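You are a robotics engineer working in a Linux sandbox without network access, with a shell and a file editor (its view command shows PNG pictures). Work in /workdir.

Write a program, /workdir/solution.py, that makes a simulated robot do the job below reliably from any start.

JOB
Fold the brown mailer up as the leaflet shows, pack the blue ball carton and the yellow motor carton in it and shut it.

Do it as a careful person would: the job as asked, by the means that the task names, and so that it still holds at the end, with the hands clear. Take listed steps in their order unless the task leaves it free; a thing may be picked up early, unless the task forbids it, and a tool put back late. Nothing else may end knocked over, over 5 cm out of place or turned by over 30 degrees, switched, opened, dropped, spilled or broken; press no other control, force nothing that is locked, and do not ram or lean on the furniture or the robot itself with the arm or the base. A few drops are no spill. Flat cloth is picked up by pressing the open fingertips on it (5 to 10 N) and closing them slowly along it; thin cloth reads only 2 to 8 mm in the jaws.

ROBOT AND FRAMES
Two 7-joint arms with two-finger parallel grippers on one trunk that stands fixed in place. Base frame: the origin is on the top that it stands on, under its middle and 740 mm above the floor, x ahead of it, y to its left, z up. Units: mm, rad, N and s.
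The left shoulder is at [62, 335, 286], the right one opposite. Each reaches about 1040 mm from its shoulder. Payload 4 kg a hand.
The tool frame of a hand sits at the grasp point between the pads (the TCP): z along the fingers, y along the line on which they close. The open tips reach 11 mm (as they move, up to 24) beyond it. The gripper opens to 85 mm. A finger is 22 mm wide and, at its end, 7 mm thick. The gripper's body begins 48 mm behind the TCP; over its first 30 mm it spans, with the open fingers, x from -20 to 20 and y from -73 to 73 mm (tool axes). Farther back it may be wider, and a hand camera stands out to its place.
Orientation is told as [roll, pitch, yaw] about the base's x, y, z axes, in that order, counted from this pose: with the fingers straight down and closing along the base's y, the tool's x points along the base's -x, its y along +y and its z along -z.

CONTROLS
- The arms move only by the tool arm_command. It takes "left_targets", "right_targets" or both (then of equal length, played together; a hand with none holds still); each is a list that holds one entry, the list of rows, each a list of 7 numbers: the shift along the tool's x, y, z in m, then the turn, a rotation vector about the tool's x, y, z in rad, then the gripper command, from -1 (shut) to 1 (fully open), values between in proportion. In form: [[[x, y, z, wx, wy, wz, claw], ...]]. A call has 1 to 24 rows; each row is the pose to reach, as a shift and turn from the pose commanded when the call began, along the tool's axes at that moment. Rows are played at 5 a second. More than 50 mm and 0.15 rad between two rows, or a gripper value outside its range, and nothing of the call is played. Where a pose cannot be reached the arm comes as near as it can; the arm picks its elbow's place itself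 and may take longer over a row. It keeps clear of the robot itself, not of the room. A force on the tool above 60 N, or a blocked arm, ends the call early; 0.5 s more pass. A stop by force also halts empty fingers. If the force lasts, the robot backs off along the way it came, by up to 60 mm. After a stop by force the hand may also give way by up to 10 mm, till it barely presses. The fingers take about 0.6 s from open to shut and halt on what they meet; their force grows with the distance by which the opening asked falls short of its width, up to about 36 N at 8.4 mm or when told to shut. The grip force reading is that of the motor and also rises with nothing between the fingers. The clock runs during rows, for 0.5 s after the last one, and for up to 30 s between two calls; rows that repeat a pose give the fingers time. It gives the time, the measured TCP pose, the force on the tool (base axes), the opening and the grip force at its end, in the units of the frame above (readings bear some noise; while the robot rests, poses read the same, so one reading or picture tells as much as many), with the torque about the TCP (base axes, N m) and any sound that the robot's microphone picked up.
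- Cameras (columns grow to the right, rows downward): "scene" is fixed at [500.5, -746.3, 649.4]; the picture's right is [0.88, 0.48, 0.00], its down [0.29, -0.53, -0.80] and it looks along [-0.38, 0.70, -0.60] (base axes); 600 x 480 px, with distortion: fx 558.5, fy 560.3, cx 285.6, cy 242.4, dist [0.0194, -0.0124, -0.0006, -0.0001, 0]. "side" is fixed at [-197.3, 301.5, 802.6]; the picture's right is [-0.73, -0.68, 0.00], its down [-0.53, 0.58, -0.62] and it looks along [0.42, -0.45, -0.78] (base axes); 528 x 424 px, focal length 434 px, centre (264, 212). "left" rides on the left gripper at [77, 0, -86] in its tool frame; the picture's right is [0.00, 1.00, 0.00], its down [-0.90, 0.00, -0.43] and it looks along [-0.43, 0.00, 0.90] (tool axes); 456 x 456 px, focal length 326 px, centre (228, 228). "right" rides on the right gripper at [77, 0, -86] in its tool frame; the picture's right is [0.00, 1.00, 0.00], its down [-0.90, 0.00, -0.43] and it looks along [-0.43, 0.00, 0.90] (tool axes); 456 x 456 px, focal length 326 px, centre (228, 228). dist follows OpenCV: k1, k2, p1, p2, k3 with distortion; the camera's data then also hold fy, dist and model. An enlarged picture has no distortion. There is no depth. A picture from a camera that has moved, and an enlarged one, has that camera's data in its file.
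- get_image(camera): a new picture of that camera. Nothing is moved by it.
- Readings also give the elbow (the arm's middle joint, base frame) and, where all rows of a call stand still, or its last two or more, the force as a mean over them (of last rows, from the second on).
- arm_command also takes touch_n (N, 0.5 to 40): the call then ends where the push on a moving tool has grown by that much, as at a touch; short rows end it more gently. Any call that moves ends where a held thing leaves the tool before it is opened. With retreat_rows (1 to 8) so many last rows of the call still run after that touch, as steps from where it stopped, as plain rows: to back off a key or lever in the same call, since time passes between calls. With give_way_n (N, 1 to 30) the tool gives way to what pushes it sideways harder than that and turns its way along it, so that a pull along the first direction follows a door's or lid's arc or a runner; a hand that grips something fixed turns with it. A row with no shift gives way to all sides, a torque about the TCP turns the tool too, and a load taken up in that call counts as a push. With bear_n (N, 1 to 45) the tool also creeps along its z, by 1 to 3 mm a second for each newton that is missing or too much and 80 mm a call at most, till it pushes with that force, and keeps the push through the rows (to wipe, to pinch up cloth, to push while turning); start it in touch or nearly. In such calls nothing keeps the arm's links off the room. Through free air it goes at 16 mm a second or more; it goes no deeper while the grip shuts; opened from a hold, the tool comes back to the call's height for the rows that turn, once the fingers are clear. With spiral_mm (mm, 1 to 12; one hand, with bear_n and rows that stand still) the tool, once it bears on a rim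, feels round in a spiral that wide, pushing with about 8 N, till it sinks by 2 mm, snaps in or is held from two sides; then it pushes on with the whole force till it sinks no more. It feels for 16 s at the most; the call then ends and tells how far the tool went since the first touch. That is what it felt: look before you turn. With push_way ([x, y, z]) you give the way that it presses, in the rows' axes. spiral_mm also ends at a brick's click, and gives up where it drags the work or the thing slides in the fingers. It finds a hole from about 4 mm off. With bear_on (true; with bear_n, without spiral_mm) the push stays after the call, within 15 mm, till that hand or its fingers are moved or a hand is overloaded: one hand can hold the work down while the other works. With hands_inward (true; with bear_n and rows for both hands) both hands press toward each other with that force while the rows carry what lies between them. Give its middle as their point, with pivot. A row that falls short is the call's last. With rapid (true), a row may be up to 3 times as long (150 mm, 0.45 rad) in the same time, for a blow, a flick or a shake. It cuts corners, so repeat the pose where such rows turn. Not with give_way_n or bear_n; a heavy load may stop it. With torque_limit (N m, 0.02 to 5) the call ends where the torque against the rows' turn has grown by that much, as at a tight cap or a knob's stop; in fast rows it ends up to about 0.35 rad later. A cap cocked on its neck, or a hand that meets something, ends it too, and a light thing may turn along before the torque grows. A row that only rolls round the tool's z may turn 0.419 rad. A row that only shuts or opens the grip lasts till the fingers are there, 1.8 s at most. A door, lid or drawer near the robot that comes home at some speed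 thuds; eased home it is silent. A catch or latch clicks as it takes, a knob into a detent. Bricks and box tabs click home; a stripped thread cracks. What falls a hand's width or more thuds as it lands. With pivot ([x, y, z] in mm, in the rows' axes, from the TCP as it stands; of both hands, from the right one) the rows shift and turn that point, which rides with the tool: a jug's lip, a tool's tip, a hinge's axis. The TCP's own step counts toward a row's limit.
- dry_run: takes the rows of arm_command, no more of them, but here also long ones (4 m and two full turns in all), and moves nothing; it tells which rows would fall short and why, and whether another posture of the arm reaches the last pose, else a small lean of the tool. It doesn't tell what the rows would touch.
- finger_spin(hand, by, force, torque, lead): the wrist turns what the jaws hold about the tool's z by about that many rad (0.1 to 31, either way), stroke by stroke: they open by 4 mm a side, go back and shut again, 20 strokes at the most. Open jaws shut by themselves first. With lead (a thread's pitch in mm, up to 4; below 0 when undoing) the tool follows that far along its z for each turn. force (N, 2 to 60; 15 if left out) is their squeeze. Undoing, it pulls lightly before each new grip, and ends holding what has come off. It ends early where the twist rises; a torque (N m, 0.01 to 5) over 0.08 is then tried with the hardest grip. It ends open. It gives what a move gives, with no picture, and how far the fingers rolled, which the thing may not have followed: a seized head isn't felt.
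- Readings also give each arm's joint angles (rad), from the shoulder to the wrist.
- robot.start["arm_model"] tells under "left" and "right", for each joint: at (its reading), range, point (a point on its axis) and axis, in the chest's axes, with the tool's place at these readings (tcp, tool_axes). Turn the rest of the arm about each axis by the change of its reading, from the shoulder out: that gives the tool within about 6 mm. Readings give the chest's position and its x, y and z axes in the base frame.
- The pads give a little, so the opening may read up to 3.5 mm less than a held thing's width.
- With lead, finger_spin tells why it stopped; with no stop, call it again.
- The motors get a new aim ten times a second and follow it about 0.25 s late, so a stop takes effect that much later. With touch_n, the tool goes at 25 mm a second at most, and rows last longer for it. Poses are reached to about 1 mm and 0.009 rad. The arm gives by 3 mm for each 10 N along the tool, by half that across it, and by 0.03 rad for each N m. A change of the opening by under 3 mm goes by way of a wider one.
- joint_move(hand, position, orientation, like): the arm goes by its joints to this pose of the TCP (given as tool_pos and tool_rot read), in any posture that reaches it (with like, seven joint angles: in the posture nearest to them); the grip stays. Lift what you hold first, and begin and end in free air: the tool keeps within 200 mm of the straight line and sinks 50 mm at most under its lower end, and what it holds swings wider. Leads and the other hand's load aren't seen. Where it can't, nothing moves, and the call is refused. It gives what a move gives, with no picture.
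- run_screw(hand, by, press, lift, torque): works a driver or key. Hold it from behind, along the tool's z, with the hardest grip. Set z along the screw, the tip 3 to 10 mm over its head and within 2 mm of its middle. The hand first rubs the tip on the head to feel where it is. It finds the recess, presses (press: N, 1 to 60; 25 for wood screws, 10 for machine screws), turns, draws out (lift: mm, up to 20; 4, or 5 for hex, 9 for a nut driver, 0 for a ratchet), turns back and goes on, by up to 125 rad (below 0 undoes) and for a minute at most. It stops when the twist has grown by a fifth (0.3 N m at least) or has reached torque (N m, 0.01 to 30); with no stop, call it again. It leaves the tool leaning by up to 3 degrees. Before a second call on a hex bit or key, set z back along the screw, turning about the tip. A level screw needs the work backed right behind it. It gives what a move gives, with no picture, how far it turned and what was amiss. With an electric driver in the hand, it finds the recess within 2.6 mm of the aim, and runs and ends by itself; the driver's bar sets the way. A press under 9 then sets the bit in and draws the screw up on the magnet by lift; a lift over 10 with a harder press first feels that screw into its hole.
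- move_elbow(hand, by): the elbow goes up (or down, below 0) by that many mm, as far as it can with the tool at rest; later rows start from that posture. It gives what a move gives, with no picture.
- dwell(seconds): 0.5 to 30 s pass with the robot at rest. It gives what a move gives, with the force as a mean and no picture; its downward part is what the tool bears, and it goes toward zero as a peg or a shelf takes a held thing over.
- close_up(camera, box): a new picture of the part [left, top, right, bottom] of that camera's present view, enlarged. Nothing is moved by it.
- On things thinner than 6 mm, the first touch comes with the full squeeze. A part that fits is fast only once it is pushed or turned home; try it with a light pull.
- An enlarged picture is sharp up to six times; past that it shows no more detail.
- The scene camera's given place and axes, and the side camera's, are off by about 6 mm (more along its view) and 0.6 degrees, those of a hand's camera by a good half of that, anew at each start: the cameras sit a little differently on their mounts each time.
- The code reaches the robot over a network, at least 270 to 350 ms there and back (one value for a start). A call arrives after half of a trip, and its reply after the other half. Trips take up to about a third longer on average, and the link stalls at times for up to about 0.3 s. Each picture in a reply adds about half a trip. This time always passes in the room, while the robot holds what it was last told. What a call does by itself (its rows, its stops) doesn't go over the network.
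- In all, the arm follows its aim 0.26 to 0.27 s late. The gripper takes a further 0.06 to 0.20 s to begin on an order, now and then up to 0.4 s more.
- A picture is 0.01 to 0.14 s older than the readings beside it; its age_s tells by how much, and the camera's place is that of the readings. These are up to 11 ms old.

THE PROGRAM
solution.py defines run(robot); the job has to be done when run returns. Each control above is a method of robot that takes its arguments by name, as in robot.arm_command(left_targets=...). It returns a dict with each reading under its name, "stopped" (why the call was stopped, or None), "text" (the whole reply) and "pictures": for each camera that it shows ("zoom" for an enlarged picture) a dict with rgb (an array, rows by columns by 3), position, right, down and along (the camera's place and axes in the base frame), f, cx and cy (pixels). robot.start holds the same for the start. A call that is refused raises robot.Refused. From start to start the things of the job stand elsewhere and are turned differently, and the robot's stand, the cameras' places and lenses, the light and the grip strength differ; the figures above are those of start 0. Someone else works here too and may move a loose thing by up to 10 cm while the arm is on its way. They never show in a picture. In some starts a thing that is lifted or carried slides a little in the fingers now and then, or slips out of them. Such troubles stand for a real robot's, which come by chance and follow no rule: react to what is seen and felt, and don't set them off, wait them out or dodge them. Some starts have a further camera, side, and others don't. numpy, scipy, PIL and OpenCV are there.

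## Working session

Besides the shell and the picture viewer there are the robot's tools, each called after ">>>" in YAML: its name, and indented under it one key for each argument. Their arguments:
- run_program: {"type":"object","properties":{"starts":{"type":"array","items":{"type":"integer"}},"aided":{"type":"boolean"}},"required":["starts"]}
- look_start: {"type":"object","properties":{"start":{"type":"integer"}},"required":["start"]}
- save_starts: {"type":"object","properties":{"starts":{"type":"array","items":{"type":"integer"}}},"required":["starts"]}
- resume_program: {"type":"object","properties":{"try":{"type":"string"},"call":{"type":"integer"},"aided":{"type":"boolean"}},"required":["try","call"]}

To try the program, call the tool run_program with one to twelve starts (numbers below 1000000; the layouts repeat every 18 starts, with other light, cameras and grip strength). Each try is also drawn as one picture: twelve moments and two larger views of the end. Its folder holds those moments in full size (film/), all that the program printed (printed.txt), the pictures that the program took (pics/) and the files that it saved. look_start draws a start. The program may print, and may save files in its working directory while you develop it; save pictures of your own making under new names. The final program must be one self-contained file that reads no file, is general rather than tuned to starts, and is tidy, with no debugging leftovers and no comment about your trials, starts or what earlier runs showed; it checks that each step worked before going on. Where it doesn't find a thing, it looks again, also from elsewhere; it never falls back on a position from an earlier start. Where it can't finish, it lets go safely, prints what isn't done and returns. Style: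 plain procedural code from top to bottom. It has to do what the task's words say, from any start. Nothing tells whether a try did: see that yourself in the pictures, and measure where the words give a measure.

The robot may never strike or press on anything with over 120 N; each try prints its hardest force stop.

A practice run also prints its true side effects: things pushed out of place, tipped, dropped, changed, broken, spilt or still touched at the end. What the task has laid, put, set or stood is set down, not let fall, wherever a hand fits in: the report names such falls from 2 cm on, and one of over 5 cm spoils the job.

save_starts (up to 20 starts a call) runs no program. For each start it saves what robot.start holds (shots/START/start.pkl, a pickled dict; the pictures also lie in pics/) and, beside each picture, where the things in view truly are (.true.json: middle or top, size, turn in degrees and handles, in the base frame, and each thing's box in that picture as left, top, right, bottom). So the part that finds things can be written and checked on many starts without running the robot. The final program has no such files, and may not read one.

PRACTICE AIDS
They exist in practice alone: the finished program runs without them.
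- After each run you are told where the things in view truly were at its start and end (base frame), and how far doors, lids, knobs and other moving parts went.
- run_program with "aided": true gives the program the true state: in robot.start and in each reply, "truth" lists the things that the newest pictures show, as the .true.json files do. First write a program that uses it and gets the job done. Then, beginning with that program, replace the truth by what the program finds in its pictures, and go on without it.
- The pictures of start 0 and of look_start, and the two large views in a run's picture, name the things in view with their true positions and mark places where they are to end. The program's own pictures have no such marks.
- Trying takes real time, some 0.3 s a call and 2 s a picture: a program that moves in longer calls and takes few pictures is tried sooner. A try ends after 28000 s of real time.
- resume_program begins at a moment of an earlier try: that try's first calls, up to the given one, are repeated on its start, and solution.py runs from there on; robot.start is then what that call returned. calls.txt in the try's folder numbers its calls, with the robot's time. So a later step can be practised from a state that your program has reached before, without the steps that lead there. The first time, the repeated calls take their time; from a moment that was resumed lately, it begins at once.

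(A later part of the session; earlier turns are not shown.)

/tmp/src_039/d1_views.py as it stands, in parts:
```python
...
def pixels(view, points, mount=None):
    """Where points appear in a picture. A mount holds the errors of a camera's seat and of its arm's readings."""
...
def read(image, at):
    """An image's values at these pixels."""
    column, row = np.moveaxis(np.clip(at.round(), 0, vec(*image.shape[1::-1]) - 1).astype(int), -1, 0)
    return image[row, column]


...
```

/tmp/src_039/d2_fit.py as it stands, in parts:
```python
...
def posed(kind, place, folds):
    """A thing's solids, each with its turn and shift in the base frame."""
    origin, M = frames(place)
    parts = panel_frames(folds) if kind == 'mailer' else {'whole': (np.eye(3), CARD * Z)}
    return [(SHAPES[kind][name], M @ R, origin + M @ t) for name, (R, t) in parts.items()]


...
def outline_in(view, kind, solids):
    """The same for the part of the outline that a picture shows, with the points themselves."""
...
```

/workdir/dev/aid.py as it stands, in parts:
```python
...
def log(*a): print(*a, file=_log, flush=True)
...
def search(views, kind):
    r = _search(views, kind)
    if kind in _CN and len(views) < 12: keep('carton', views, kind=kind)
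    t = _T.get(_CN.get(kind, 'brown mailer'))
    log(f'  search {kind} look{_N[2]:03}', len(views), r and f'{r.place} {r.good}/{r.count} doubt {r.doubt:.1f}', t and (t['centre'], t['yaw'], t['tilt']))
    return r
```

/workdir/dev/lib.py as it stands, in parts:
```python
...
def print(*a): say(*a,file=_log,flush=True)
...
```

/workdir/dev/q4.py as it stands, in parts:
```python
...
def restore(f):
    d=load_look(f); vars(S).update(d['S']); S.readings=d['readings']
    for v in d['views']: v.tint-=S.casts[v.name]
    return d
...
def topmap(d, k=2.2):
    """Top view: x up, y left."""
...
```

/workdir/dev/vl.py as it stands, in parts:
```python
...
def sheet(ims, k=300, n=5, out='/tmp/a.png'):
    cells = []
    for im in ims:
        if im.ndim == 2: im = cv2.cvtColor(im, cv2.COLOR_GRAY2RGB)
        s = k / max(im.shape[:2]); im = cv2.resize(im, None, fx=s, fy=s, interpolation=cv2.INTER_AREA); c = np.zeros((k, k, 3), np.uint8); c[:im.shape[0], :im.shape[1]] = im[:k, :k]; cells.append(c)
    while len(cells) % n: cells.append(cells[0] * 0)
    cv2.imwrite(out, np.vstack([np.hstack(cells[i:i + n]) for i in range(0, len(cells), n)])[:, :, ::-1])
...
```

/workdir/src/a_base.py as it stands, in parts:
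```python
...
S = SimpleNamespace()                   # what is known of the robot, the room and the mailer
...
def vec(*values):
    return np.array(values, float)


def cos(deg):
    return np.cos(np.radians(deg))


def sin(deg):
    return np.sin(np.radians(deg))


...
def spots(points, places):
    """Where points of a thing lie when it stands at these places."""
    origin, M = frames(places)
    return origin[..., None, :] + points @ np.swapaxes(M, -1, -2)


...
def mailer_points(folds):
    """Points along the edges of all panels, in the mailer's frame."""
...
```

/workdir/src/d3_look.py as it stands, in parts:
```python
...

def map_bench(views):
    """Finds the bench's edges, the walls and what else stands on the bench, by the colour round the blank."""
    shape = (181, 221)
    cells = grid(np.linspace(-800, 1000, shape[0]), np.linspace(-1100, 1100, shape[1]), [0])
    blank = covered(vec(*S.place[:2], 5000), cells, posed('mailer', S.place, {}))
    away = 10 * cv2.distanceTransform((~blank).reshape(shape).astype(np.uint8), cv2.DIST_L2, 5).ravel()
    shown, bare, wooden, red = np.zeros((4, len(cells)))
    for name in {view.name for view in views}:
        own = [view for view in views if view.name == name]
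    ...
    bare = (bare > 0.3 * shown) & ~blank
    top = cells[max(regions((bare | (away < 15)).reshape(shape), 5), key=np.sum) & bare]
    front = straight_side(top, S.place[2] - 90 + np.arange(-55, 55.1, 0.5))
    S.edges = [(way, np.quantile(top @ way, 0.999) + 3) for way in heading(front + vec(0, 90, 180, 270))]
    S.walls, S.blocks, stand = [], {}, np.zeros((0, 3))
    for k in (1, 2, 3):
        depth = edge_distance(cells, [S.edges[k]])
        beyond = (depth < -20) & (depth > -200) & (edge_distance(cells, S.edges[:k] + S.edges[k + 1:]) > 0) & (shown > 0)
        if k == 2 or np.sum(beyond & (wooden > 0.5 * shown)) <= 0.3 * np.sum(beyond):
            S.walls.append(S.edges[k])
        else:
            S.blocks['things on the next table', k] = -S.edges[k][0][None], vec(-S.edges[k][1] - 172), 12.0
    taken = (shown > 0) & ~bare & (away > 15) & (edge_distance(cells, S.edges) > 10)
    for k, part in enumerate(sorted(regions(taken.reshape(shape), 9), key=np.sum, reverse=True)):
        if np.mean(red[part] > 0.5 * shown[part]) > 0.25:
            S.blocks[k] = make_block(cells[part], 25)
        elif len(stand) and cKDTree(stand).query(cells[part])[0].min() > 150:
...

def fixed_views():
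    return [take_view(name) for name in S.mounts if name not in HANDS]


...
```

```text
truly, parts that move: brown mailer left front ear turns from 90 (shut) to 0 (open) degrees: -0 at the start, -14.6 to 147.5 on the way, 89.5 at the end; brown mailer left inner wall turns from 90 (shut) to 0 (open) degrees: -0 at the start, -0 to 97.5 on the way, 89.7 at the end; brown mailer left wall top turns from 90 (shut) to 0 (open) degrees: -0 at the start, -0 to 98.5 on the way, 89.7 at the end; brown mailer left outer wall turns from 90 (shut) to 0 (open) degrees: 0 at the start, -1.1 to 90.4 on the way, 89.5 at the end; brown mailer front wall turns from 90 (shut) to 0 (open) degrees: -0 at the start, -0 to 141.9 on the way, 89.1 at the end; brown mailer right front ear turns from 90 (shut) to 0 (open) degrees: -0 at the start, -14.6 to 142.8 on the way, 89.5 at the end; brown mailer left back ear turns from 90 (shut) to 0 (open) degrees: 0 at the start, -52.5 to 152.5 on the way, 89.4 at the end; brown mailer right inner wall turns from 90 (shut) to 0 (open) degrees: -0 at the start, -0 to 107.8 on the way, 87.1 at the end
#35 t65 survey; #58 t139 raise_front; #100 t243 raise_back; #126 t299 fold_ears; #161 t374 fold_ears; #209 t481 roll_side; #251 t568 roll_side; #282 t624 pack; #319 t703 pack; #357 t786 fold_wing; #397 t868 fold_wing; #456 t984 shut_lid; The mailer is folded, packed and shut.

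start 52: the program ran to its end; ended at 1033 s after 434 calls; force stops 0; side effects: none; picture: runs/041_start52/film.png
truly, at the start (base frame, mm): brown mailer middle [273.0, -153.0, 2.0], turned 77.0 degrees; blue ball carton middle [226.0, 251.0, 13.0], turned -78.0 degrees; brown mailer inside top [269.0, -152.0, 3.0], turned 77.0 degrees; yellow motor carton middle [299.0, 273.0, 14.0], turned -68.0 degrees; brown mailer front wall middle [355.0, -172.0, 2.0], turned to -0.0 degrees (shut 90.0, open 0.0); order tray middle [262.0, 262.0, 5.0], turned -73.0 degrees; brown mailer right inner wall middle [316.0, 33.0, 2.0], turned to -0.0 degrees (shut 90.0, open 0.0); brown mailer right front ear middle [380.0, -61.0, 2.0], turned to -0.0 degrees (shut 90.0, open 0.0); brown mailer right wall top middle [309.0, 1.0, 2.0], turned to -0.0 degrees (shut 90.0, open 0.0); brown mailer left front ear middle [329.0, -283.0, 2.0], turned to -0.0 degrees (shut 90.0, open 0.0); brown mailer right outer wall middle [301.0, -32.0, 2.0], turned to 0.0 degrees (shut 90.0, open 0.0); brown mailer left outer wall middle [245.0, -274.0, 2.0], turned to 0.0 degrees (shut 90.0, open 0.0); brown mailer left wall top middle [238.0, -307.0, 2.0], turned to -0.0 degrees (shut 90.0, open 0.0); brown mailer back wall middle [191.0, -134.0, 2.0], turned to -0.0 degrees (shut 90.0, open 0.0); brown mailer right back ear middle [218.0, -24.0, 2.0], turned to 0.0 degrees (shut 90.0, open 0.0); brown mailer left inner wall middle [230.0, -339.0, 2.0], turned to -0.0 degrees (shut 90.0, open 0.0)
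truly, at the end (base frame, mm): brown mailer middle [275.0, -95.0, 2.0], turned -62.0 degrees; blue ball carton middle [226.0, 251.0, 13.0], turned -78.0 degrees; brown mailer inside top [278.0, -93.0, 3.0], turned -62.0 degrees; yellow motor carton middle [299.0, 273.0, 14.0], turned -68.0 degrees; brown mailer left lid wing middle [292.0, 33.0, 113.0], turned to 0.1 degrees (shut 90.0, open 0.0); brown mailer tuck flap middle [355.0, -52.0, 191.0], turned to 0.7 degrees (shut 90.0, open 0.0); brown mailer right lid wing middle [391.0, -151.0, 113.0], turned to 1.1 degrees (shut 90.0, open 0.0); brown mailer right inner wall middle [324.0, -187.0, 66.0], turned to 72.7 degrees (shut 90.0, open 0.0); brown mailer right wall top middle [338.0, -211.0, 53.0], turned to 35.7 degrees (shut 90.0, open 0.0); brown mailer lid middle [342.0, -59.0, 113.0], turned to 0.6 degrees (shut 90.0, open 0.0); brown mailer right front ear middle [288.0, -193.0, 34.0], turned to 84.2 degrees (shut 90.0, open 0.0); brown mailer right outer wall middle [329.0, -194.0, 25.0], turned to 51.1 degrees (shut 90.0, open 0.0); brown mailer right back ear middle [352.0, -160.0, 35.0], turned to 80.5 degrees (shut 90.0, open 0.0); order tray middle [262.0, 262.0, 5.0], turned -73.0 degrees; brown mailer left back ear middle [262.0, 5.0, 35.0], turned to 79.9 degrees (shut 90.0, open 0.0); brown mailer left inner wall middle [184.0, 73.0, 3.0], turned to 0.4 degrees (shut 90.0, open 0.0)
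truly, parts that move: brown mailer front wall turns from 90 (shut) to 0 (open) degrees: -0 at the start, -0 to 140 on the way, 81.4 at the end; brown mailer right inner wall turns from 90 (shut) to 0 (open) degrees: -0 at the start, -0 to 123.3 on the way, 72.7 at the end; brown mailer right front ear turns from 90 (shut) to 0 (open) degrees: -0 at the start, -10.7 to 150.5 on the way, 84.2 at the end; brown mailer right wall top turns from 90 (shut) to 0 (open) degrees: -0 at the start, -0 to 72 on the way, 35.7 at the end; brown mailer left front ear turns from 90 (shut) to 0 (open) degrees: -0 at the start, -10.7 to 143.7 on the way, 80.3 at the end; brown mailer right outer wall turns from 90 (shut) to 0 (open) degrees: 0 at the start, -0.2 to 90.5 on the way, 51.1 at the end; brown mailer left outer wall turns from 90 (shut) to 0 (open) degrees: 0 at the start, -1.4 to 11.5 on the way, 0.4 at the end; brown mailer left wall top turns from 90 (shut) to 0 (open) degrees: -0 at the start, -0.2 to 1.4 on the way, 1 at the end
#35 t66 survey; #60 t149 raise_front; #118 t283 raise_back; #144 t336 fold_ears; #179 t423 fold_ears; Trying again, since the tabs of a side wall did not click home.
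Trying again, since the tabs of a side wall did not click home.
Trying again, since the tabs of a side wall did not click home.
Trying again, since the tabs of a side wall did not click home.
Stopped, since the tabs of a side wall did not click home. Not done: locking the first side wall, locking the other side wall, packing the blue carton, packing the yellow carton, folding the first wing, folding the other wing, shutting the lid.
```

```bash
cd /workdir
cat dev/sec.sh; for n in 37 48 52 46 44; do echo "=== $n"; awk '/== raise_front/{f=1} f&&/raise_back>press|raise_back>wait/{print} /== raise_back/{print; exit}' runs/041_start$n/log.txt | sed -E 's/ q\[[^]]*\]//; s/arm_c //; s/raise_back>//; s/\[.the tool.*//; s/ w[0-9.]+//' | cut -c1-130; done
```

```text
#!/bin/sh
# sec.sh RUNDIR FROM TO [COLS] [DROP-REGEX] : compact log between call numbers; folds that did not change are left out
python3 - "$@" <<'P'
import sys,re
run,a,b=sys.argv[1],int(sys.argv[2]),int(sys.argv[3]); cols=int(sys.argv[4]) if len(sys.argv)>4 else 190; drop=sys.argv[5] if len(sys.argv)>5 else None
n=0; last={}
for l in open(f'/workdir/runs/{run}/log.txt'):
    l=l.rstrip()
    if l.startswith('#'): n=int(l.split()[0][1:])
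    if not a<=n<=b: continue
    l=re.sub(r' q\[[^]]*\]','',l).replace('arm_c ','').replace('np.float64',''); l=re.sub(' +',' ',l).replace('[ ','[')
    l=re.sub(r'^(#\d+) \d+/\d+ ',r'\1 ',l); l=re.sub(r'stopped in row (\d+) \([a-z ]+\): the force on the tool changed.{0,32}',r'TOUCH\1',l)
    if drop and re.search(drop,l): continue
    if l.startswith(('#','==')):
        now=dict(re.findall(r' ([+\-a-z]+)=(-?\d+)',l)); now.pop('rt',None); m=re.search(r' @\S+',l); now['@']=m and m.group(0)
        l=re.sub(r' ([+\-a-z]+)=(-?\d+)',lambda m:'' if last.get(m.group(1))==m.group(2) else m.group(0),l)
        if m and last.get('@')==now['@']: l=l.replace(now['@'],'')
        if m: last=now
        l=re.sub(r'^(#\d+ (?:joint |dwell |move_ )?)\S*?([a-z_]+>?[a-z_]*) ([lr] tip)',r'\1\2 \3',l)
        l=re.sub(r' F\[([^]]*)\]',lambda m:'' if max(abs(float(x)) for x in m.group(1).split())<2 else m.group(0),l)
    print(l[:cols])
P
=== 37
#133 652/325 press r tip[17 22 14] F[ 0.1  4.7 11.5] front=82 back=137 +be=-2 @328,-137,-177  ['stops so far: 1']
#134 659/327 press r tip[17 23 12] F[ 0.8  5.2 23.1] front=82 back=139 +be=-6 -be=-6 @328,-137,-177  ['stops so far: 1']
#135 666/330 press r tip[16 24 10] F[ 1.   9.1 31.5] front=82 back=140 +be=-7 -be=-7 @328,-136,-176  ['stops so far: 1']
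#136 671/332 press r tip[16 24 10] F[ 1.4  8.9 32. ] front=82 back=140 +be=-7 -be=-7 @328,-136,-176  ['stops so far: 1']
#137 677/335 press r tip[16 24  9] F[ 1.4  9.7 33.1] front=82 back=139 +be=-9 -be=-9 @327,-135,-176  ['stops so far: 1']
#138 681/338 press r tip[16 24  9] F[ 0.   9.6 37.6] front=82 back=139 +be=-9 -be=-9 @327,-135,-176  ['stops so far: 1']
#139 686/340 press r tip[16 24  8] F[ 0.4 10.  37.9] front=82 back=139 +be=-9 -be=-9 @327,-134,-176  ['stops so far: 1']
#140 692/343 dwell wait front=82 back=139 +be=-9 -be=-9 @327,-134,-175  ['stops so far: 1']
== raise_back rt=716 front=82 back=81 @325,-129,-174
=== 48
#104 541/244 press r tip[19 20 13] F[ 0.7  4.2 12.2] front=82 back=136 @317,-118,-173  
#105 548/246 press r tip[19 21 11] F[ 0.6  7.2 24.4] front=82 back=139 +be=-6 -be=-6 @317,-118,-173  
#106 554/249 press r tip[18 21 10] F[ 0.7  7.2 32.5] front=82 back=139 +be=-7 -be=-7 @317,-118,-173  
#107 561/251 press r tip[19 22 10] F[-0.   8.  31.9] front=82 back=139 +be=-8 -be=-8 @317,-117,-173  
#108 567/254 press r tip[19 22  9] F[ 1.5  9.7 32.2] front=82 back=139 +be=-8 -be=-8 @317,-117,-173  
#109 574/256 press r tip[19 22  9] F[-0.5  9.2 37.4] front=82 back=139 +be=-8 -be=-8 @317,-117,-172  
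#110 580/259 press r tip[19 22  9] F[ 0.5  8.6 37.1] front=82 back=139 +be=-8 -be=-8 @317,-116,-172  
#111 587/261 press r tip[19 23  8] F[-0.1  9.6 40.8] front=82 back=139 +be=-8 -be=-8 @316,-116,-172  
#112 592/264 dwell wait front=82 back=139 +be=-8 -be=-8 @316,-115,-172  
== raise_back rt=609 front=82 back=80 @314,-110,-170
=== 52
#101 553/251 press r tip[17 21 17] F[ 0.1  2.9 11.6] front=81 back=138 +be=-3 -be=-3 @338,-134,-178  
#102 559/253 press r tip[16 21 15] F[ 1.5  4.2 25.5] front=81 back=140 +be=-8 -be=-8 @338,-134,-178  
#103 565/256 press r tip[16 22 13] F[ 3.1  7.3 33.1] front=81 back=141 +be=-9 -be=-9 @338,-134,-178  
#104 572/258 press r tip[16 22 13] F[ 0.2  7.5 32.8] front=81 back=141 +be=-10 -be=-10 @338,-133,-178  
#105 578/261 press r tip[16 22 13] F[ 1.4  7.9 34. ] front=81 back=141 +be=-10 -be=-10 @338,-133,-178  
#106 583/263 press r tip[16 22 13] F[ 0.4  7.4 35.6] front=81 back=141 +be=-10 -be=-10 @337,-133,-178  
#107 588/266 press r tip[16 22 13] F[ 0.2  8.3 38.6] front=81 back=141 +be=-10 -be=-10 @337,-133,-178  
#108 592/268 press r tip[16 23 12] F[ 0.6  8.9 41. ] front=81 back=141 +be=-10 -be=-10 @337,-132,-178  
#109 596/271 press r tip[16 23 12] F[ 0.4  9.5 41.3] front=81 back=141 +be=-10 -be=-10 @337,-132,-178  
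#110 601/274 dwell wait front=81 back=141 +be=-10 -be=-10 @337,-132,-178  
== raise_back rt=621 front=81 back=82 @337,-129,-177
=== 46
#91 481/215 press l tip[-18  21  26] F[ 0.9  2.1 14.3] front=82 back=141 flap=2 +be=-9 -be=-9 @330,157,-3  
#92 485/218 press l tip[-18  21  23] F[ 1.   2.7 23.6] front=82 back=144 flap=2 +be=-16 -be=-16 @330,157,-3  
#93 490/220 press l tip[-18  20  22] F[ 0.5  2.6 32.6] front=82 back=147 flap=2 +be=-24 -be=-24 @330,157,-3  
#94 494/223 press l tip[-18  20  21] F[ 1.4  1.3 33.5] front=82 back=149 flap=2 +be=-30 -be=-30 @330,157,-3  
#95 498/225 press l tip[-18  19  21] F[ 1.3  0.9 33.1] front=82 back=151 flap=2 +be=-37 -be=-37 @330,157,-3  
#96 501/228 press l tip[-18  19  19] F[ 1.7  1.  37.2] front=75 back=155 lid=-2 flap=2 +be=-51 -be=-51 @330,157,-3  
#97 505/230 dwell wait front=63 back=160 lid=-5 flap=2 +be=-70 -be=-70 @330,157,-3  
== raise_back rt=523 front=65 back=95 +be=-34 -be=-34 @330,157,-3
=== 44
#86 506/217 press r tip[15 20 25] F[-0.4  2.4 14.1] front=82 back=140 flap=3 +be=-8 -be=-8 @325,-340,147  
#87 513/220 press r tip[16 21 22] F[-1.4  3.3 25.2] front=82 back=144 flap=3 +be=-15 -be=-15 @325,-340,147  
#88 520/222 press r tip[16 20 21] F[-2.8  4.2 33.6] front=82 back=147 flap=3 +be=-23 -be=-23 @325,-340,147  
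#89 526/225 press r tip[16 20 20] F[-2.2  3.5 31.8] front=82 back=149 flap=3 +be=-28 -be=-28 @325,-340,147  
#90 530/227 press r tip[16 20 20] F[-3.5  1.1 30.9] front=82 back=149 flap=3 +be=-32 -be=-32 @325,-340,147  
#91 538/230 press r tip[16 19 19] F[-3.3  0.3 36.6] front=80 back=152 flap=3 +be=-40 -be=-40 @325,-340,147  
#92 544/233 dwell wait front=74 back=155 lid=-2 flap=3 +be=-52 -be=-52 @325,-340,147  
== raise_back rt=576 front=73 back=92 +be=-24 -be=-24 @324,-339,147
```

```bash
cd /workdir && sh dev/sec.sh 041_start48 84 120 170 'press r'; grep -n "choose" runs/041_start48/log.txt | sed -n 2,5p | cut -c1-330; echo; sh dev/sec.sh 041_start44 70 99 170 'press r';  grep -n "choose" runs/041_start44/log.txt | sed -n 2,3p | cut -c1-330
```

```text
#87 take_hold>approach l tip[-52 -68 81] w64.4 front=82 @314,-143,-172
#88 hold_front>take_hold l tip[-52 -67 33] w64.4
#89 hold_front>take_hold l tip[-48 -52 27] w2.8 front=90 @315,-143,-172
#90 raise_back l tip[-24 -59 86] F[0.4 0.6 2.1] w2.9 front=76 +o=3 +t=9 @298,-145,-173 tilt18
#91 joint approach>swing_to r tip[-39 313 281] w29.8 tilt18
#92 enter>approach r tip[-38 314 23] w0.1 tilt18
#93 raise_back r tip[-38 261 8] w0.1 tilt18
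#94 raise_back l tip[-48 -56 28] w2.8 front=90 back=2 lid=2 @310,-142,-173 tilt8
#95 let_go>set_grip l tip[-47 -55 30] w30.1 front=83 @309,-136,-172 tilt4
#96 raise_back>let_go l tip[-48 -56 80] w30.1 @315,-130,-173 tilt7
#97 let_go>rise l tip[-49 -57 277] w30.1 front=82 back=2 @318,-119,-173 tilt1
#98 joint approach>swing_to l tip[142 -10 282] w30.1 @317,-119,-173 tilt1
#99 raise_back>approach l tip[142 -10 22] w0.0 tilt1
#100 bear_down>touch_card l tip[142 -10 10] w0.0 back=3 @317,-118,-173 TOUCH8
#101 bear_down>press l tip[142 -10 9] F[0.1 -9. 26.1] w0.0
#102 raise_back r tip[-2 104 165] w0.1 back=63 lid=10 flap=3 tilt2
#103 raise_back r tip[18 20 28] F[-0. 1.9 4.3] w0.1 back=121
#112 dwell raise_back>wait back=139 +be=-8 -be=-8 @316,-115,-172
#113 raise_back r tip[15 142 31] w0.1 back=81 @314,-110,-170
#114 raise_back>rise r tip[18 137 267] w0.1
#115 raise_back>let_go l tip[141 -9 46] w0.0 back=80
#116 let_go>rise l tip[139 -10 269] w0.0
 look007 ['sc', 'si', 'le', 'ri'] 385/386 doubt 0.5 0.6s [-0.7 1.5 -0. ] {}
== raise_back rt=609
 choose 1 0.0s [313.3 -108.5 -170. ] side 1 margin -70 score -1865 {'work': 'left', 'hold': 'right'} {'work': 0, 'hold': (-58, -10, 1)} {'work': 0.0, 'hold': 20.0}
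 choose 3092 0.6s [313.3 -108.5 145. ] side -1 margin 41 score 24 {'work': 'right', 'hold': 'left'} {'work': 0, 'hold': (58, 10, -1)} {'work': 0.0, 'hold': -20.0}
47:  choose 1 0.1s [ 221.  -200.9   98.9] side -1 margin -120 score -4704 {'work': 'right', 'hold': 'left', 'hold_side': 'left'} {'work': 0, 'hold': (48, 24, -1), 'hold_side': (30, -90)} {'work': 0.0, 'hold': -20.0, 'hold_side': -20.0}
48:  choose 2602 1.8s [ 311.  -140.9  188.9] side -1 margin 35 score 21 {'work': 'right', 'hold': 'left', 'hold_side': 'left'} {'work': 25, 'hold': (-48, -24, 1), 'hold_side': (0, 0)} {'work': 20.0, 'hold': 0.0, 'hold_side': 20.0}
99:  choose 1 0.0s [ 313.3 -108.5 -170. ] side 1 margin -70 score -1865 {'work': 'left', 'hold': 'right'} {'work': 0, 'hold': (-58, -10, 1)} {'work': 0.0, 'hold': 20.0}
100:  choose 3092 0.6s [ 313.3 -108.5  145. ] side -1 margin 41 score 24 {'work': 'right', 'hold': 'left'} {'work': 0, 'hold': (58, 10, -1)} {'work': 0.0, 'hold': -20.0}

#72 raise_back l tip[65 -61 43] F[0.3 1. 3.1] w3.3 front=77 +o=3 +t=5 +i=2 @306,-339,142 tilt10
#73 joint approach>swing_to r tip[-39 313 281] w0.1 +o=2 @306,-338,142 tilt10
#74 enter>approach r tip[-39 313 22] w0.1 tilt10
#75 raise_back r tip[-38 262 8] w0.1 tilt10
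#76 raise_back l tip[47 -57 32] F[1.5 0.5 4. ] w3.3 front=91 @319,-346,144 tilt7
#77 let_go>set_grip l tip[47 -57 32] w29.8 front=82 @321,-343,145 tilt4
#78 raise_back>let_go l tip[49 -58 78] w29.8 tilt4
#79 let_go>rise l tip[48 -57 277] w29.8 tilt4
#80 joint approach>swing_to l tip[146 -8 281] w29.8 @321,-342,145 tilt4
#81 raise_back>approach l tip[147 -8 15] w0.0 tilt4
#82 bear_down>touch_card l tip[146 -8 6] w0.0 back=5 lid=4 @322,-342,146 tilt1 TOUCH8
#83 bear_down>press l tip[145 -7 5] F[6.5 -6.4 24.5] w0.0 @322,-341,146 tilt2
#84 raise_back r tip[-3 105 165] w0.1 back=68 lid=10 flap=3 @324,-341,147
#85 raise_back r tip[15 21 30] F[0.2 4.1 1.9] w0.1 back=135 @325,-340,147
#92 dwell raise_back>wait front=74 back=155 lid=-2 +be=-52 -be=-52
#93 raise_back r tip[17 145 33] w0.1 front=73 back=92 +be=-24 -be=-24
#94 raise_back>rise r tip[17 142 270] w0.1
#95 raise_back>let_go l tip[146 -7 39] w0.0 @324,-339,147
#96 let_go>rise l tip[143 -6 265] w0.0
 look006 ['sc', 'si', 'le', 'ri'] 371/375 doubt 0.4 0.5s [0.9 -0. 0.1] {}
== raise_back rt=576
 choose 1 0.0s [324.9 -339. 147.1] side -1 margin -31 score -571 {'work': 'right', 'hold': 'left'} {'work': 0, 'hold': (48, 24, 1)} {'work': 0.0, 'hold': 0.0}
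 choose 5848 0.8s [324.9 -309. 477.1] side -1 margin 41 score 24 {'work': 'right', 'hold': 'left'} {'work': 0, 'hold': (58, 10, -1)} {'work': 20.0, 'hold': 0.0}
43:  choose 1 0.2s [ 258.9 -197.7   85.2] side -1 margin -87 score -2683 {'work': 'right', 'hold': 'left', 'hold_side': 'left'} {'work': 0, 'hold': (48, 24, 1), 'hold_side': (0, -90)} {'work': 0.0, 'hold': 0.0, 'hold_side': -20.0}
44:  choose 4580 2.2s [ 318.9 -347.7  145.2] side -1 margin 39 score 21 {'work': 'right', 'hold': 'left', 'hold_side': 'left'} {'work': 25, 'hold': (48, 24, -1), 'hold_side': (30, -90)} {'work': 0.0, 'hold': 0.0, 'hold_side': 0.0}
```

```bash
cd /workdir && for n in 47 41 49 37 52 46 51 36 38 39; do echo "=== $n"; python3 - $n <<'P'
import sys,re
L=open(f'/workdir/runs/041_start{sys.argv[1]}/log.txt').read().split('\n'); on=False; out=[]
for l in L:
    if '== raise_front' in l: on=True
    if '== raise_back' in l: break
    if not on: continue
    if 'choose' in l: key=re.search(r"side (-?\d).*?\{'work': '(.).*?\} (\{.*?\})",l); key=f"s{key[1]} {key[2]} {key[3]}"
    m=re.search(r'^#(\d+) \S+ \S+ (\S+) .*?@(-?\d+),(-?\d+),(-?\d+)( tilt\d+)?',l)
    if m:
        import numpy as np
        p=np.array([int(m[3]),int(m[4])]); a=np.radians(int(m[5]))
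        if m[2].endswith('hold_front>take_hold') or 'slide' in m[2]: p0,a0,y0=p,a,int(m[5]); out=[]
        elif m[2].endswith(('raise_back','set_grip','let_go','rise','touch_card','wait')) and 'p0' in dir():
            d=p-p0; b=re.search(r' back=(-?\d+)',l); li=re.search(r' lid=(-?\d+)',l)
            out.append(f"{m[2].split('>')[-1][:6]}({d[0]*np.cos(a0)+d[1]*np.sin(a0):.0f},{-d[0]*np.sin(a0)+d[1]*np.cos(a0):.0f},{int(m[5])-y0}{(m[6] or '').replace(' tilt',' t')}{' b'+b[1] if b else ''}{' l'+li[1] if li else ''})")
            if m[2].endswith('wait'): print('#'+m[1],key,' '.join(out)); out=[]
    if '!!' in l: print(l[:200])
P
done
```

```text
=== 47
#157 s1 r {'work': 25, 'hold': (-30, 0, 1), 'hold_side': (30, 0)} raise_(-14,1,1 t15) raise_(-14,1,1 t15) raise_(-4,1,2 t7) set_gr(-5,1,2 t6 b2 l2) let_go(-4,-0,2 t6 l2) rise(-4,-0,2 t6 l2) touch_(-6,-2,2 t4 b3 l3) raise_(-6,-2,2 t2 b50 l38) raise_(-5,-3,1 b56 l142) wait(-5,-3,1 b55 l147)
=== 41
#111 s1 l {'work': 25, 'hold': (48, 24, 1), 'hold_side': (0, 0)} raise_(-17,-0,0 t18) raise_(-17,-0,0 t18) raise_(-3,-1,0 t8 b2) set_gr(-3,-6,-1 t4 b2) let_go(3,-11,0 t7) rise(7,-24,1) touch_(7,-24,0) raise_(7,-24,0) raise_(7,-23,0) wait(7,-24,0)
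!! back_off Failed('a fold has sprung back')
#160 s1 l {'work': 25, 'hold': (48, 24, 1), 'hold_side': (0, 0)} raise_(-14,2,0 t19) raise_(-14,2,0 t19) raise_(-1,-0,1 t7 b2 l2) set_gr(-2,-4,-1 t4 b2 l2) let_go(4,-10,0 t6 l2) rise(8,-23,1) touch_(8,-23,1) raise_(8,-23,1) raise_(8,-23,1) wait(8,-23,0)
!! back_off Failed('a fold has sprung back')
#209 s1 l {'work': 0, 'hold': (48, 24, 1), 'hold_side': (0, 0)} raise_(-13,3,2 t14) raise_(-13,2,2 t14) raise_(-4,4,2 t6) set_gr(-3,4,1 t6) let_go(-3,4,1 t6) rise(-2,3,1 t6) touch_(-3,2,1 t2 b4 l4) raise_(-3,2,1 b71 l10) raise_(-2,0,0 b139) wait(-2,-1,0 b160 l-5)
=== 49
#124 s1 r {'work': 0, 'hold': (48, 24, 1), 'hold_side': (30, 0)} raise_(-23,-6,3 t17) raise_(-25,-3,4 t17) raise_(-7,3,1) set_gr(-7,4,1) let_go(-7,4,1) rise(-7,4,1) touch_(-7,4,1) raise_(-7,4,1) raise_(-7,4,1) wait(-7,4,0)
!! back_off Failed('a fold has sprung back')
#171 s1 r {'work': 0, 'hold': (48, 24, 1), 'hold_side': (30, 0)} raise_(-17,1,2 t15) raise_(-18,-0,2 t15) raise_(-4,2,0 t5) set_gr(-4,1,0 t5) let_go(-4,1,0 t5) rise(-4,1,0 t5) touch_(-4,0,0 t2 b4 l4) raise_(-3,-1,0 t1 b70 l10) raise_(-4,-2,-1 b137) wait(-4,-2,-1 b158 l-4)
=== 37
!! back_off Blocked("the left hand did not get through (stopped in row 4 (left hand): the arm was blocked (arm near the robot's body); the commanded pose is now the measured one)")
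#140 s-1 r {'work': 25, 'hold': (-48, -24, 1), 'hold_side': (0, 0)} raise_(16,-3,-1 t18) raise_(16,-3,-1 t18) raise_(3,-3,-1 t8 b2 l2) set_gr(3,-8,0 t4 b2 l2) let_go(-4,-13,-1 t6 l2) rise(-6,-23,-1 t1 b2 l2) touch_(-6,-24,-1 b3 l2) raise_(-6,-24,-1 t1 b64 l10) raise_(-6,-24,-1 b121) wait(-5,-27,1 b139)
=== 52
#110 s-1 r {'work': 25, 'hold': (-48, -24, 1), 'hold_side': (0, 0)} raise_(17,1,-1 t19) raise_(17,2,-1 t19) raise_(4,-0,-1 t7) set_gr(3,-3,0 t5 b2 l2) let_go(-1,-8,-1 t6 l2) rise(-7,-17,-2 t1 b2 l2) touch_(-7,-18,-2 t1 b3 l3) raise_(-7,-18,-2 t2 b64 l10) raise_(-7,-18,-2 b125) wait(-6,-20,-1 b141)
=== 46
#97 s1 l {'work': 25, 'hold': (30, 0, 1), 'hold_side': (0, 0)} raise_(-17,-1,1 t18) raise_(-17,-1,1 t17) raise_(-3,-1,1 t8) set_gr(-3,-3,0 t5 l2) let_go(-3,-4,0 t5 l2) rise(-3,-4,0 t5 l2) touch_(-4,-5,-1 t2 b4 l4) raise_(-4,-6,-1 b68 l10) raise_(-4,-6,-1 b135) wait(-4,-6,-1 b160 l-5)
=== 51
#158 s1 l {'work': 0, 'hold': (30, 0, 1), 'hold_side': (30, 0)} raise_(-16,1,2 t17) raise_(-16,1,2 t17) raise_(-2,3,1 t5 b2 l2) set_gr(-2,3,0 t5 b2 l2) let_go(-2,3,0 t5 b2 l2) rise(-2,2,0 t5 b2 l2) touch_(-1,1,0 t3 b3 l3) raise_(-1,-0,0 b70 l10) raise_(-1,-0,0 b138) wait(-1,-0,0 b160 l-5)
=== 36
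#145 s-1 r {'work': 25, 'hold': (48, 24, -1), 'hold_side': (30, -90)} raise_(18,2,-3 t10) raise_(19,3,-4 t10) raise_(6,2,-3 t7) set_gr(7,0,-3 t6) let_go(7,0,-3 t6) rise(7,0,-3 t6) touch_(7,-1,-2 t2 b5 l4) raise_(6,-1,-2 b69 l11) raise_(6,-4,-1 b138) wait(5,-4,-1 b155 l-2)
=== 38
#141 s-1 l {'work': 25, 'hold': (48, 24, 1), 'hold_side': (0, 0)} raise_(15,2,-2 t12) raise_(15,2,-2 t12) raise_(3,1,-1 t5 b2 l2) set_gr(4,-1,-1 t5 b2 l2) let_go(4,-1,-1 t5 b2 l2) rise(4,-1,-1 t5 b2 l2) touch_(4,-2,-1 t2 b4 l4) raise_(4,-3,-1 b69 l10) raise_(4,-3,0 b137) wait(4,-3,0 b160 l-5)
=== 39
#145 s-1 r {'work': 0, 'hold': (-48, -24, 1), 'hold_side': (0, 0)} raise_(17,0,-2 t18) raise_(17,1,-2 t18) raise_(3,0,-1 t8 b2 l2) set_gr(4,-1,0 t4 b2 l2) let_go(4,-1,0 t4 b2 l2) rise(4,-1,0 t4 b2 l2) touch_(4,-2,0 t1 b4 l4) raise_(4,-2,0 b68 l10) raise_(4,-2,0 b137) wait(4,-2,0 b157 l-3)
```

```bash
cd /workdir && sh dev/sec.sh 041_start47 128 166 200 'press r|slide'; grep -n "choose\|room" runs/041_start47/log.txt | sed -n 1,9p | cut -c1-300; cat > /tmp/q23.py <<'EOF'
exec(open('/workdir/dev/q4.py').read())
d=restore(sys.argv[1]); ims=[]
for v in d['views']:
    im=v.rgb.copy()
    _,_,pts=outline_in(v,'mailer',posed('mailer',S.place,S.folds))
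    for q in pixels(v,pts): cv2.circle(im,(int(q[0]),int(q[1])),1,(255,0,0),-1)
    ims.append(im)
sheet(ims,480,len(ims))
EOF
```

```text
 look013 ['sc', 'si'] 198/199 doubt 1.2 0.1s [-1.1 0.8 -0.1] {}
#132 raise_back l tip[-47 -59 55] F[1.6 0.9 5.6] w3.4 front=76 -o=3 -t=10 -i=3 @-57,-186,152 tilt15
 detour right [0. 0.3 0. 1.4 -0. 1.4 0. ] [-1.3 -0.1 0.3 1.1 -0.1 2. 0.1] [-2.4 0.6 0.5 1.3 -0. 1.9 0.5] [42. -596. 585.]
#133 joint approach>swing_to r tip[-305 315 562] w29.9 -t=9 tilt15
#134 joint approach>swing_to r tip[39 313 281] w29.9 tilt15
#135 enter>approach r tip[38 313 24] w0.0 tilt15
#136 raise_back r tip[39 261 10] w0.0 tilt15
#137 raise_back l tip[-31 -56 32] F[-2.8 -1.5 7.2] w3.4 front=91 @-66,-181,153 tilt7
#138 let_go>set_grip l tip[-30 -56 33] w30.2 front=81 back=2 lid=2 @-65,-181,153 tilt6
#139 raise_back>let_go l tip[-29 -56 79] w30.2 @-65,-180,153 tilt6
#140 let_go>rise l tip[-30 -57 278] w30.2 tilt6
 detour left [1.5 0.4 -0.2 1.4 0.1 1.3 1.9] [1.1 0.1 0.3 0.8 -0.7 1.9 -0.2] [1.2 0.8 -0. 0.9 -0.6 1.7 -1.2] [159. -69. 639.]
#141 joint approach>swing_to l tip[-148 -192 619] w30.2 @-64,-180,153 tilt6
#142 REFUSED joint_move left it found no way there; nothing moved
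#143 joint approach>swing_to l tip[-178 -182 273] w30.2 tilt6
#144 REFUSED joint_move left it found no way there; nothing moved
#145 joint approach>swing_to l tip[-164 -95 268] w30.2 tilt5
#146 REFUSED joint_move left it found no way there; nothing moved
#147 approach>swing_to l tip[-146 -20 279] w30.2 @-64,-179,153 tilt5 ['left hand out of reach, approached as far as the arm can: row 3 (row 3: the arm would meet the other arm; short by 15.0 mm and 0.
#148 raise_back>approach l tip[-141 -23 17] w0.1 tilt5
#149 bear_down>touch_card l tip[-141 -23 12] w0.1 back=3 lid=3 @-63,-179,153 tilt4 TOUCH5
#150 bear_down>press l tip[-141 -22 9] F[4.3 -6.7 24.5] w0.1 back=6 lid=5 -o=2 tilt2
#151 raise_back r tip[3 105 165] F[1.1 2.3 -0.7] w0.0 back=50 lid=38 -be=-3 -w=-8 tilt2
#152 raise_back r tip[-16 22 41] F[1.8 6.2 35.2] w0.0 front=43 back=56 lid=142 flap=-16 +w=-9 -be=-8 -w=-14 @-63,-178,152
#157 dwell raise_back>wait front=44 back=55 lid=147 flap=-24 +w=-30 -w=-33
#158 raise_back r tip[-17 144 36] w0.0 front=64 back=15 lid=90 flap=-10 +w=-17 -w=-18 @-64,-182,153
#159 raise_back>rise r tip[-18 142 272] w0.0
#160 raise_back>let_go l tip[-140 -22 44] w0.1 @-64,-182,154
#161 let_go>rise l tip[-139 -21 267] w0.1
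 look014 ['sc', 'si', 'le', 'ri'] 224/347 doubt 0.8 1.3s [-0.9 1.3 -0.3] {'back': '70/15', 'lid': '-0/90', 'flap': '0/-10', '+be': '-16/0', '+w': '-1/-17', '-be': '-18/-0', '-w': '-0/-18'}
 MISS [-0.9 1.3 -0.3]
== raise_back rt=793
 choose 1 0.0s [-64.9 -180.7 153.7] side 1 margin -8 score -138 {'work': 'right', 'hold': 'left'} {'work': 0, 'hold': (-58, -10, 1)} {'work': -20.0, 'hold': 0.0}
 choose 763 0.5s [-64.9 -150.7 183.7] side -1 margin 19 score -19 {'work': 'left', 'hold': 'right'} {'work': 0, 'hold': (48, 24, 1)} {'work': 20.0, 'hold': 0.0}
 choose 3447 0.7s [-64.9 -144.7 180.7] side -1 margin 28 score -8 {'work': 'left', 'hold': 'right'} {'work': 0, 'hold': (48, 24, 1)} {'work': 0.0, 'hold': 0.0}
#166 joint travel>swing_to l tip[-185 -494 316] w0.1
 detour right [-2.3 0.2 0.7 1.9 0.2 1.6 0.5] [-0.7 -0.4 1.4 1.2 0. 1.5 1. ] [2.3 0.2 0. 1.7 0.2 1.6 0.4] [-276. -614. 550.]
20:  room [(180, 123), (-90, 783), (0, 684), (90, 473)] 3 [(270.0, array([-262.,  502.,  375.,   82.])), (270.0, array([ 670., -560., -420.,  770.])), (25, array([ 260., -520.,  -70.,  670.]))] (array([-0. ,  0. , -0.2]), {})
25:  choose 1 0.1s [  38.  -157.   -93.2] side 0 margin -33 score -616 {'hold': 'left', 'work': 'right'} {'work': (-30, 0), 'hold': (0, 1)} {'work': 0.0, 'hold': 0.0}
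26:  choose 350 0.7s [ -58.  -181.   -93.2] side 0 margin 30 score -0 {'hold': 'left', 'work': 'right'} {'work': (-30, 0), 'hold': (25, 1)} {'work': 0.0, 'hold': 0.0}
27:  choose 1 0.1s [  38.  -157.   -93.2] side 0 margin 35 score 35 {'work': 'left'} {'work': (120, 1)} {'work': 0.0}
36:  choose 1 0.1s [ -31.5 -178.4  -91.7] side 0 margin 10 score 3 {'hold': 'left', 'work': 'right'} {'work': (-30, 0), 'hold': (25, 1)} {'work': 0.0, 'hold': 0.0}
37:  choose 345 0.7s [ -55.5 -178.4  -91.7] side 0 margin 29 score 14 {'hold': 'left', 'work': 'right'} {'work': (-30, 0), 'hold': (25, 1)} {'work': 0.0, 'hold': 0.0}
38:  choose 1 0.1s [ -31.5 -178.4  -91.7] side 0 margin 34 score 34 {'work': 'right'} {'work': (270, 1)} {'work': 0.0}
48:  choose 1 0.1s [ -52.8 -177.4  -91.6] side 0 margin 27 score 27 {'hold': 'left', 'work': 'right'} {'work': (-30, 0), 'hold': (25, 1)} {'work': 0.0, 'hold': 0.0}
73:  choose 1 0.1s [ -52.4 -177.9  -91.8] side -1 margin -41 score -816 {'work': 'left', 'hold': 'right', 'hold_side': 'right'} {'work': 0, 'hold': (-30, 0, 1), 'hold_side': (30, 0)} {'work': 0.0, 'hold': 20.0, 'hold_side': 0.0}
```

```bash
cd /workdir && python3 /tmp/q23.py runs/041_start47/look014.pkl; grep "choose" runs/041_start47/log.txt | sed -n 9,11p | cut -c1-300; cat > /tmp/q24.py <<'EOF'
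exec(open('/workdir/dev/q4.py').read())
d=restore('runs/041_start47/look001.pkl'); map_bench(d['views']); im,px=topmap(d,2.2)
for q in spots(mailer_points({}),vec(-64,-181,153)): cv2.circle(im,px(q),1,(0,255,255),-1)
cv2.imwrite('/tmp/b.png',im[:,:,::-1])
EOF
python3 /tmp/q24.py
```

```text
  choose 1585 1.7s [ -82.4 -177.9  163.2] side 1 margin -8 score -183 {'work': 'right', 'hold': 'left', 'hold_side': 'left'} {'work': 25, 'hold': (-48, -24, -1), 'hold_side': (30, 0)} {'work': -20.0, 'hold': 0.0, 'hold_side': 0.0}
  choose 7369 2.6s [ -70.4 -177.9  151.2] side 1 margin -8 score -173 {'work': 'right', 'hold': 'left', 'hold_side': 'left'} {'work': 25, 'hold': (-30, 0, 1), 'hold_side': (30, 0)} {'work': -20.0, 'hold': 20.0, 'hold_side': 0.0}
  choose 1 0.0s [ -64.9 -180.7  153.7] side 1 margin -8 score -138 {'work': 'right', 'hold': 'left'} {'work': 0, 'hold': (-58, -10, 1)} {'work': -20.0, 'hold': 0.0}
```

View /tmp/a.png

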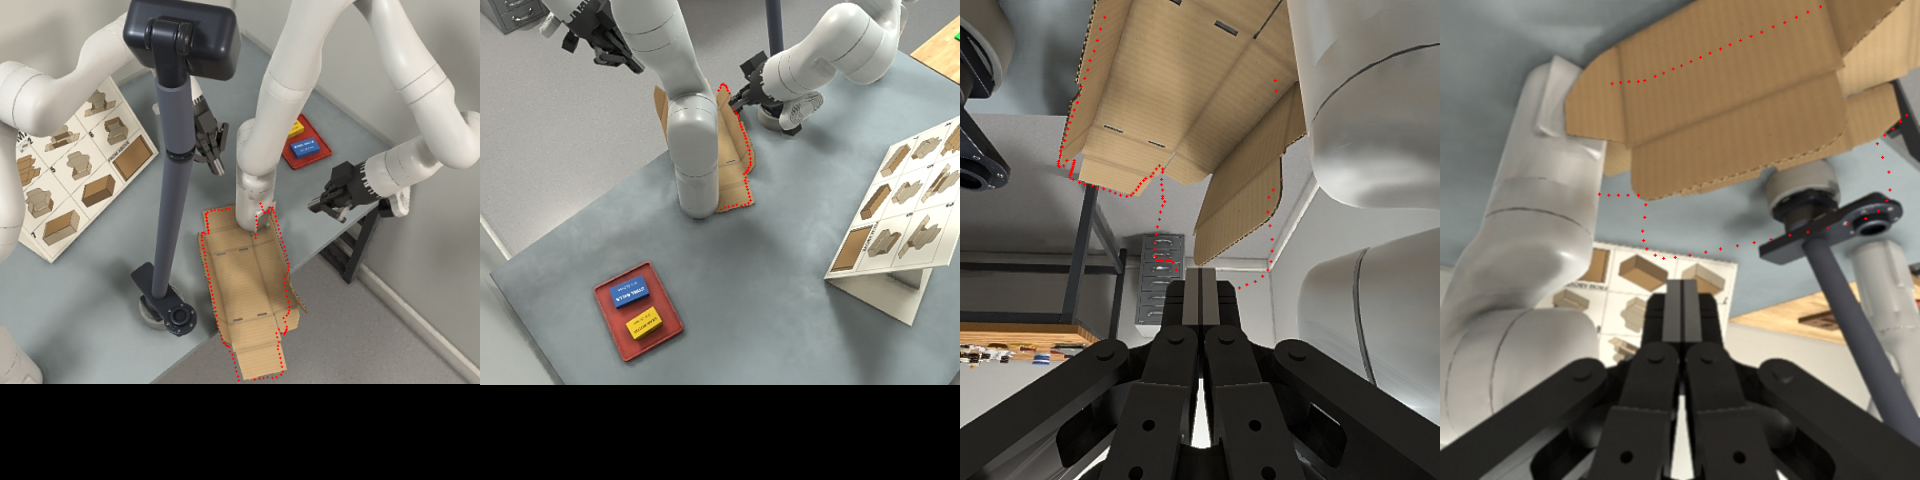

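View /tmp/b.png

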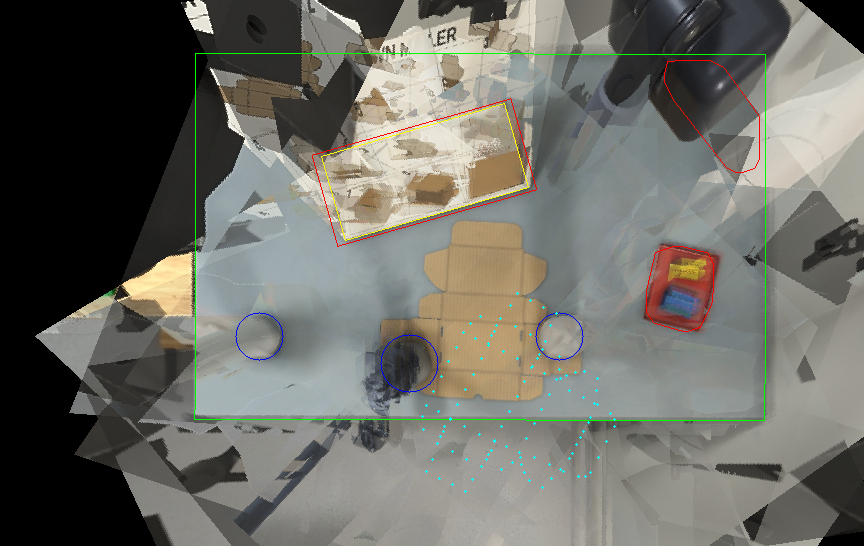

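```bash
cd /workdir && cat > /tmp/q25.py <<'EOF'
exec(open('/workdir/dev/q4.py').read())
import inspect
src=open('/workdir/src/d3_look.py').read(); src=src[src.index('def map_bench'):src.index('def fixed_views')]
src=src.replace("        if k == 2 or","        W.append((k, int(beyond.sum()), int(np.sum(beyond & (wooden > 0.5 * shown))), int(np.sum(beyond & (wooden > 0.2 * shown))), int(np.sum(beyond & (wooden > 0)))))\n        if k == 2 or")
exec(src)
for f in sorted(glob.glob('runs/04[1]*/look001.pkl')+glob.glob('runs/039*/look001.pkl')):
    W=[]; d=restore(f); map_bench(d['views']); n=int(f.split('start')[1].split('/')[0])
    t=vec(*d['truth']['order tray']['centre']); side=1 if (t-S.place*vec(1,1,0))@S.edges[1][0]>0 else 3
    print(n,n%18,'tray end',side,W[0],W[2],len(S.walls),[int(o) for _,o in S.edges], [(k,b[2]) for k,b in S.blocks.items() if isinstance(k,int) and b[2]>30])
EOF
python3 /tmp/q25.py; for n in 46 51 36 38 39 41 44 47; do grep -h "^  look" runs/041_start$n/log.txt | sed -E 's/.* ([0-9]+)\/([0-9]+) doubt.*/\1 \2/' | awk '{printf "%d ", 100*$1/($2+5)}' | tr ' ' '\n' | sort -n | head -8 | tr '\n' ' '; echo; done
```

```text
22 4 tray end 1 (1, 897, 0, 0, 0) (3, 386, 293, 306, 306) 2 [369, 739, 426, 534] []
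24 6 tray end 1 (1, 1028, 0, 0, 0) (3, 119, 68, 68, 68) 2 [367, 639, 436, 618] []
25 7 tray end 1 (1, 1019, 0, 0, 0) (3, 353, 93, 100, 100) 3 [371, 840, 433, 426] []
27 9 tray end 1 (1, 897, 0, 0, 0) (3, 337, 154, 154, 154) 2 [321, 783, 483, 473] []
28 10 tray end 1 (1, 1004, 0, 0, 0) (3, 252, 119, 123, 123) 2 [423, 784, 384, 482] []
29 11 tray end 1 (1, 779, 0, 0, 0) (3, 798, 575, 588, 588) 2 [122, 795, 673, 473] []
30 12 tray end 1 (1, 540, 0, 0, 0) (3, 168, 41, 41, 41) 3 [372, 433, 402, 823] []
31 13 tray end 1 (1, 945, 0, 0, 0) (3, 96, 80, 80, 80) 2 [369, 633, 433, 625] []
32 14 tray end 1 (1, 1046, 0, 0, 0) (3, 136, 130, 130, 130) 2 [368, 441, 435, 820] []
33 15 tray end 1 (1, 1158, 0, 0, 0) (3, 694, 517, 517, 517) 2 [122, 783, 683, 472] []
35 17 tray end 1 (1, 703, 0, 0, 0) (3, 221, 73, 89, 89) 2 [418, 496, 379, 777] []
84 85 85 86 87 88 88 89 
72 73 80 80 80 81 84 84 
91 91 92 92 92 93 93 94 
88 90 90 90 91 92 92 94 
92 92 93 93 93 94 94 94 
86 86 90 92 92 92 93 94 
90 92 92 93 93 93 93 93 
38 39 40 42 43 46 46 46 Traceback (most recent call last):
  File "/tmp/q25.py", line 8, in <module>
    t=vec(*d['truth']['order tray']['centre']); side=1 if (t-S.place*vec(1,1,0))@S.edges[1][0]>0 else 3
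           ~~~~~~~~~~^^^^^^^^^^^^^^
KeyError: 'order tray'
```

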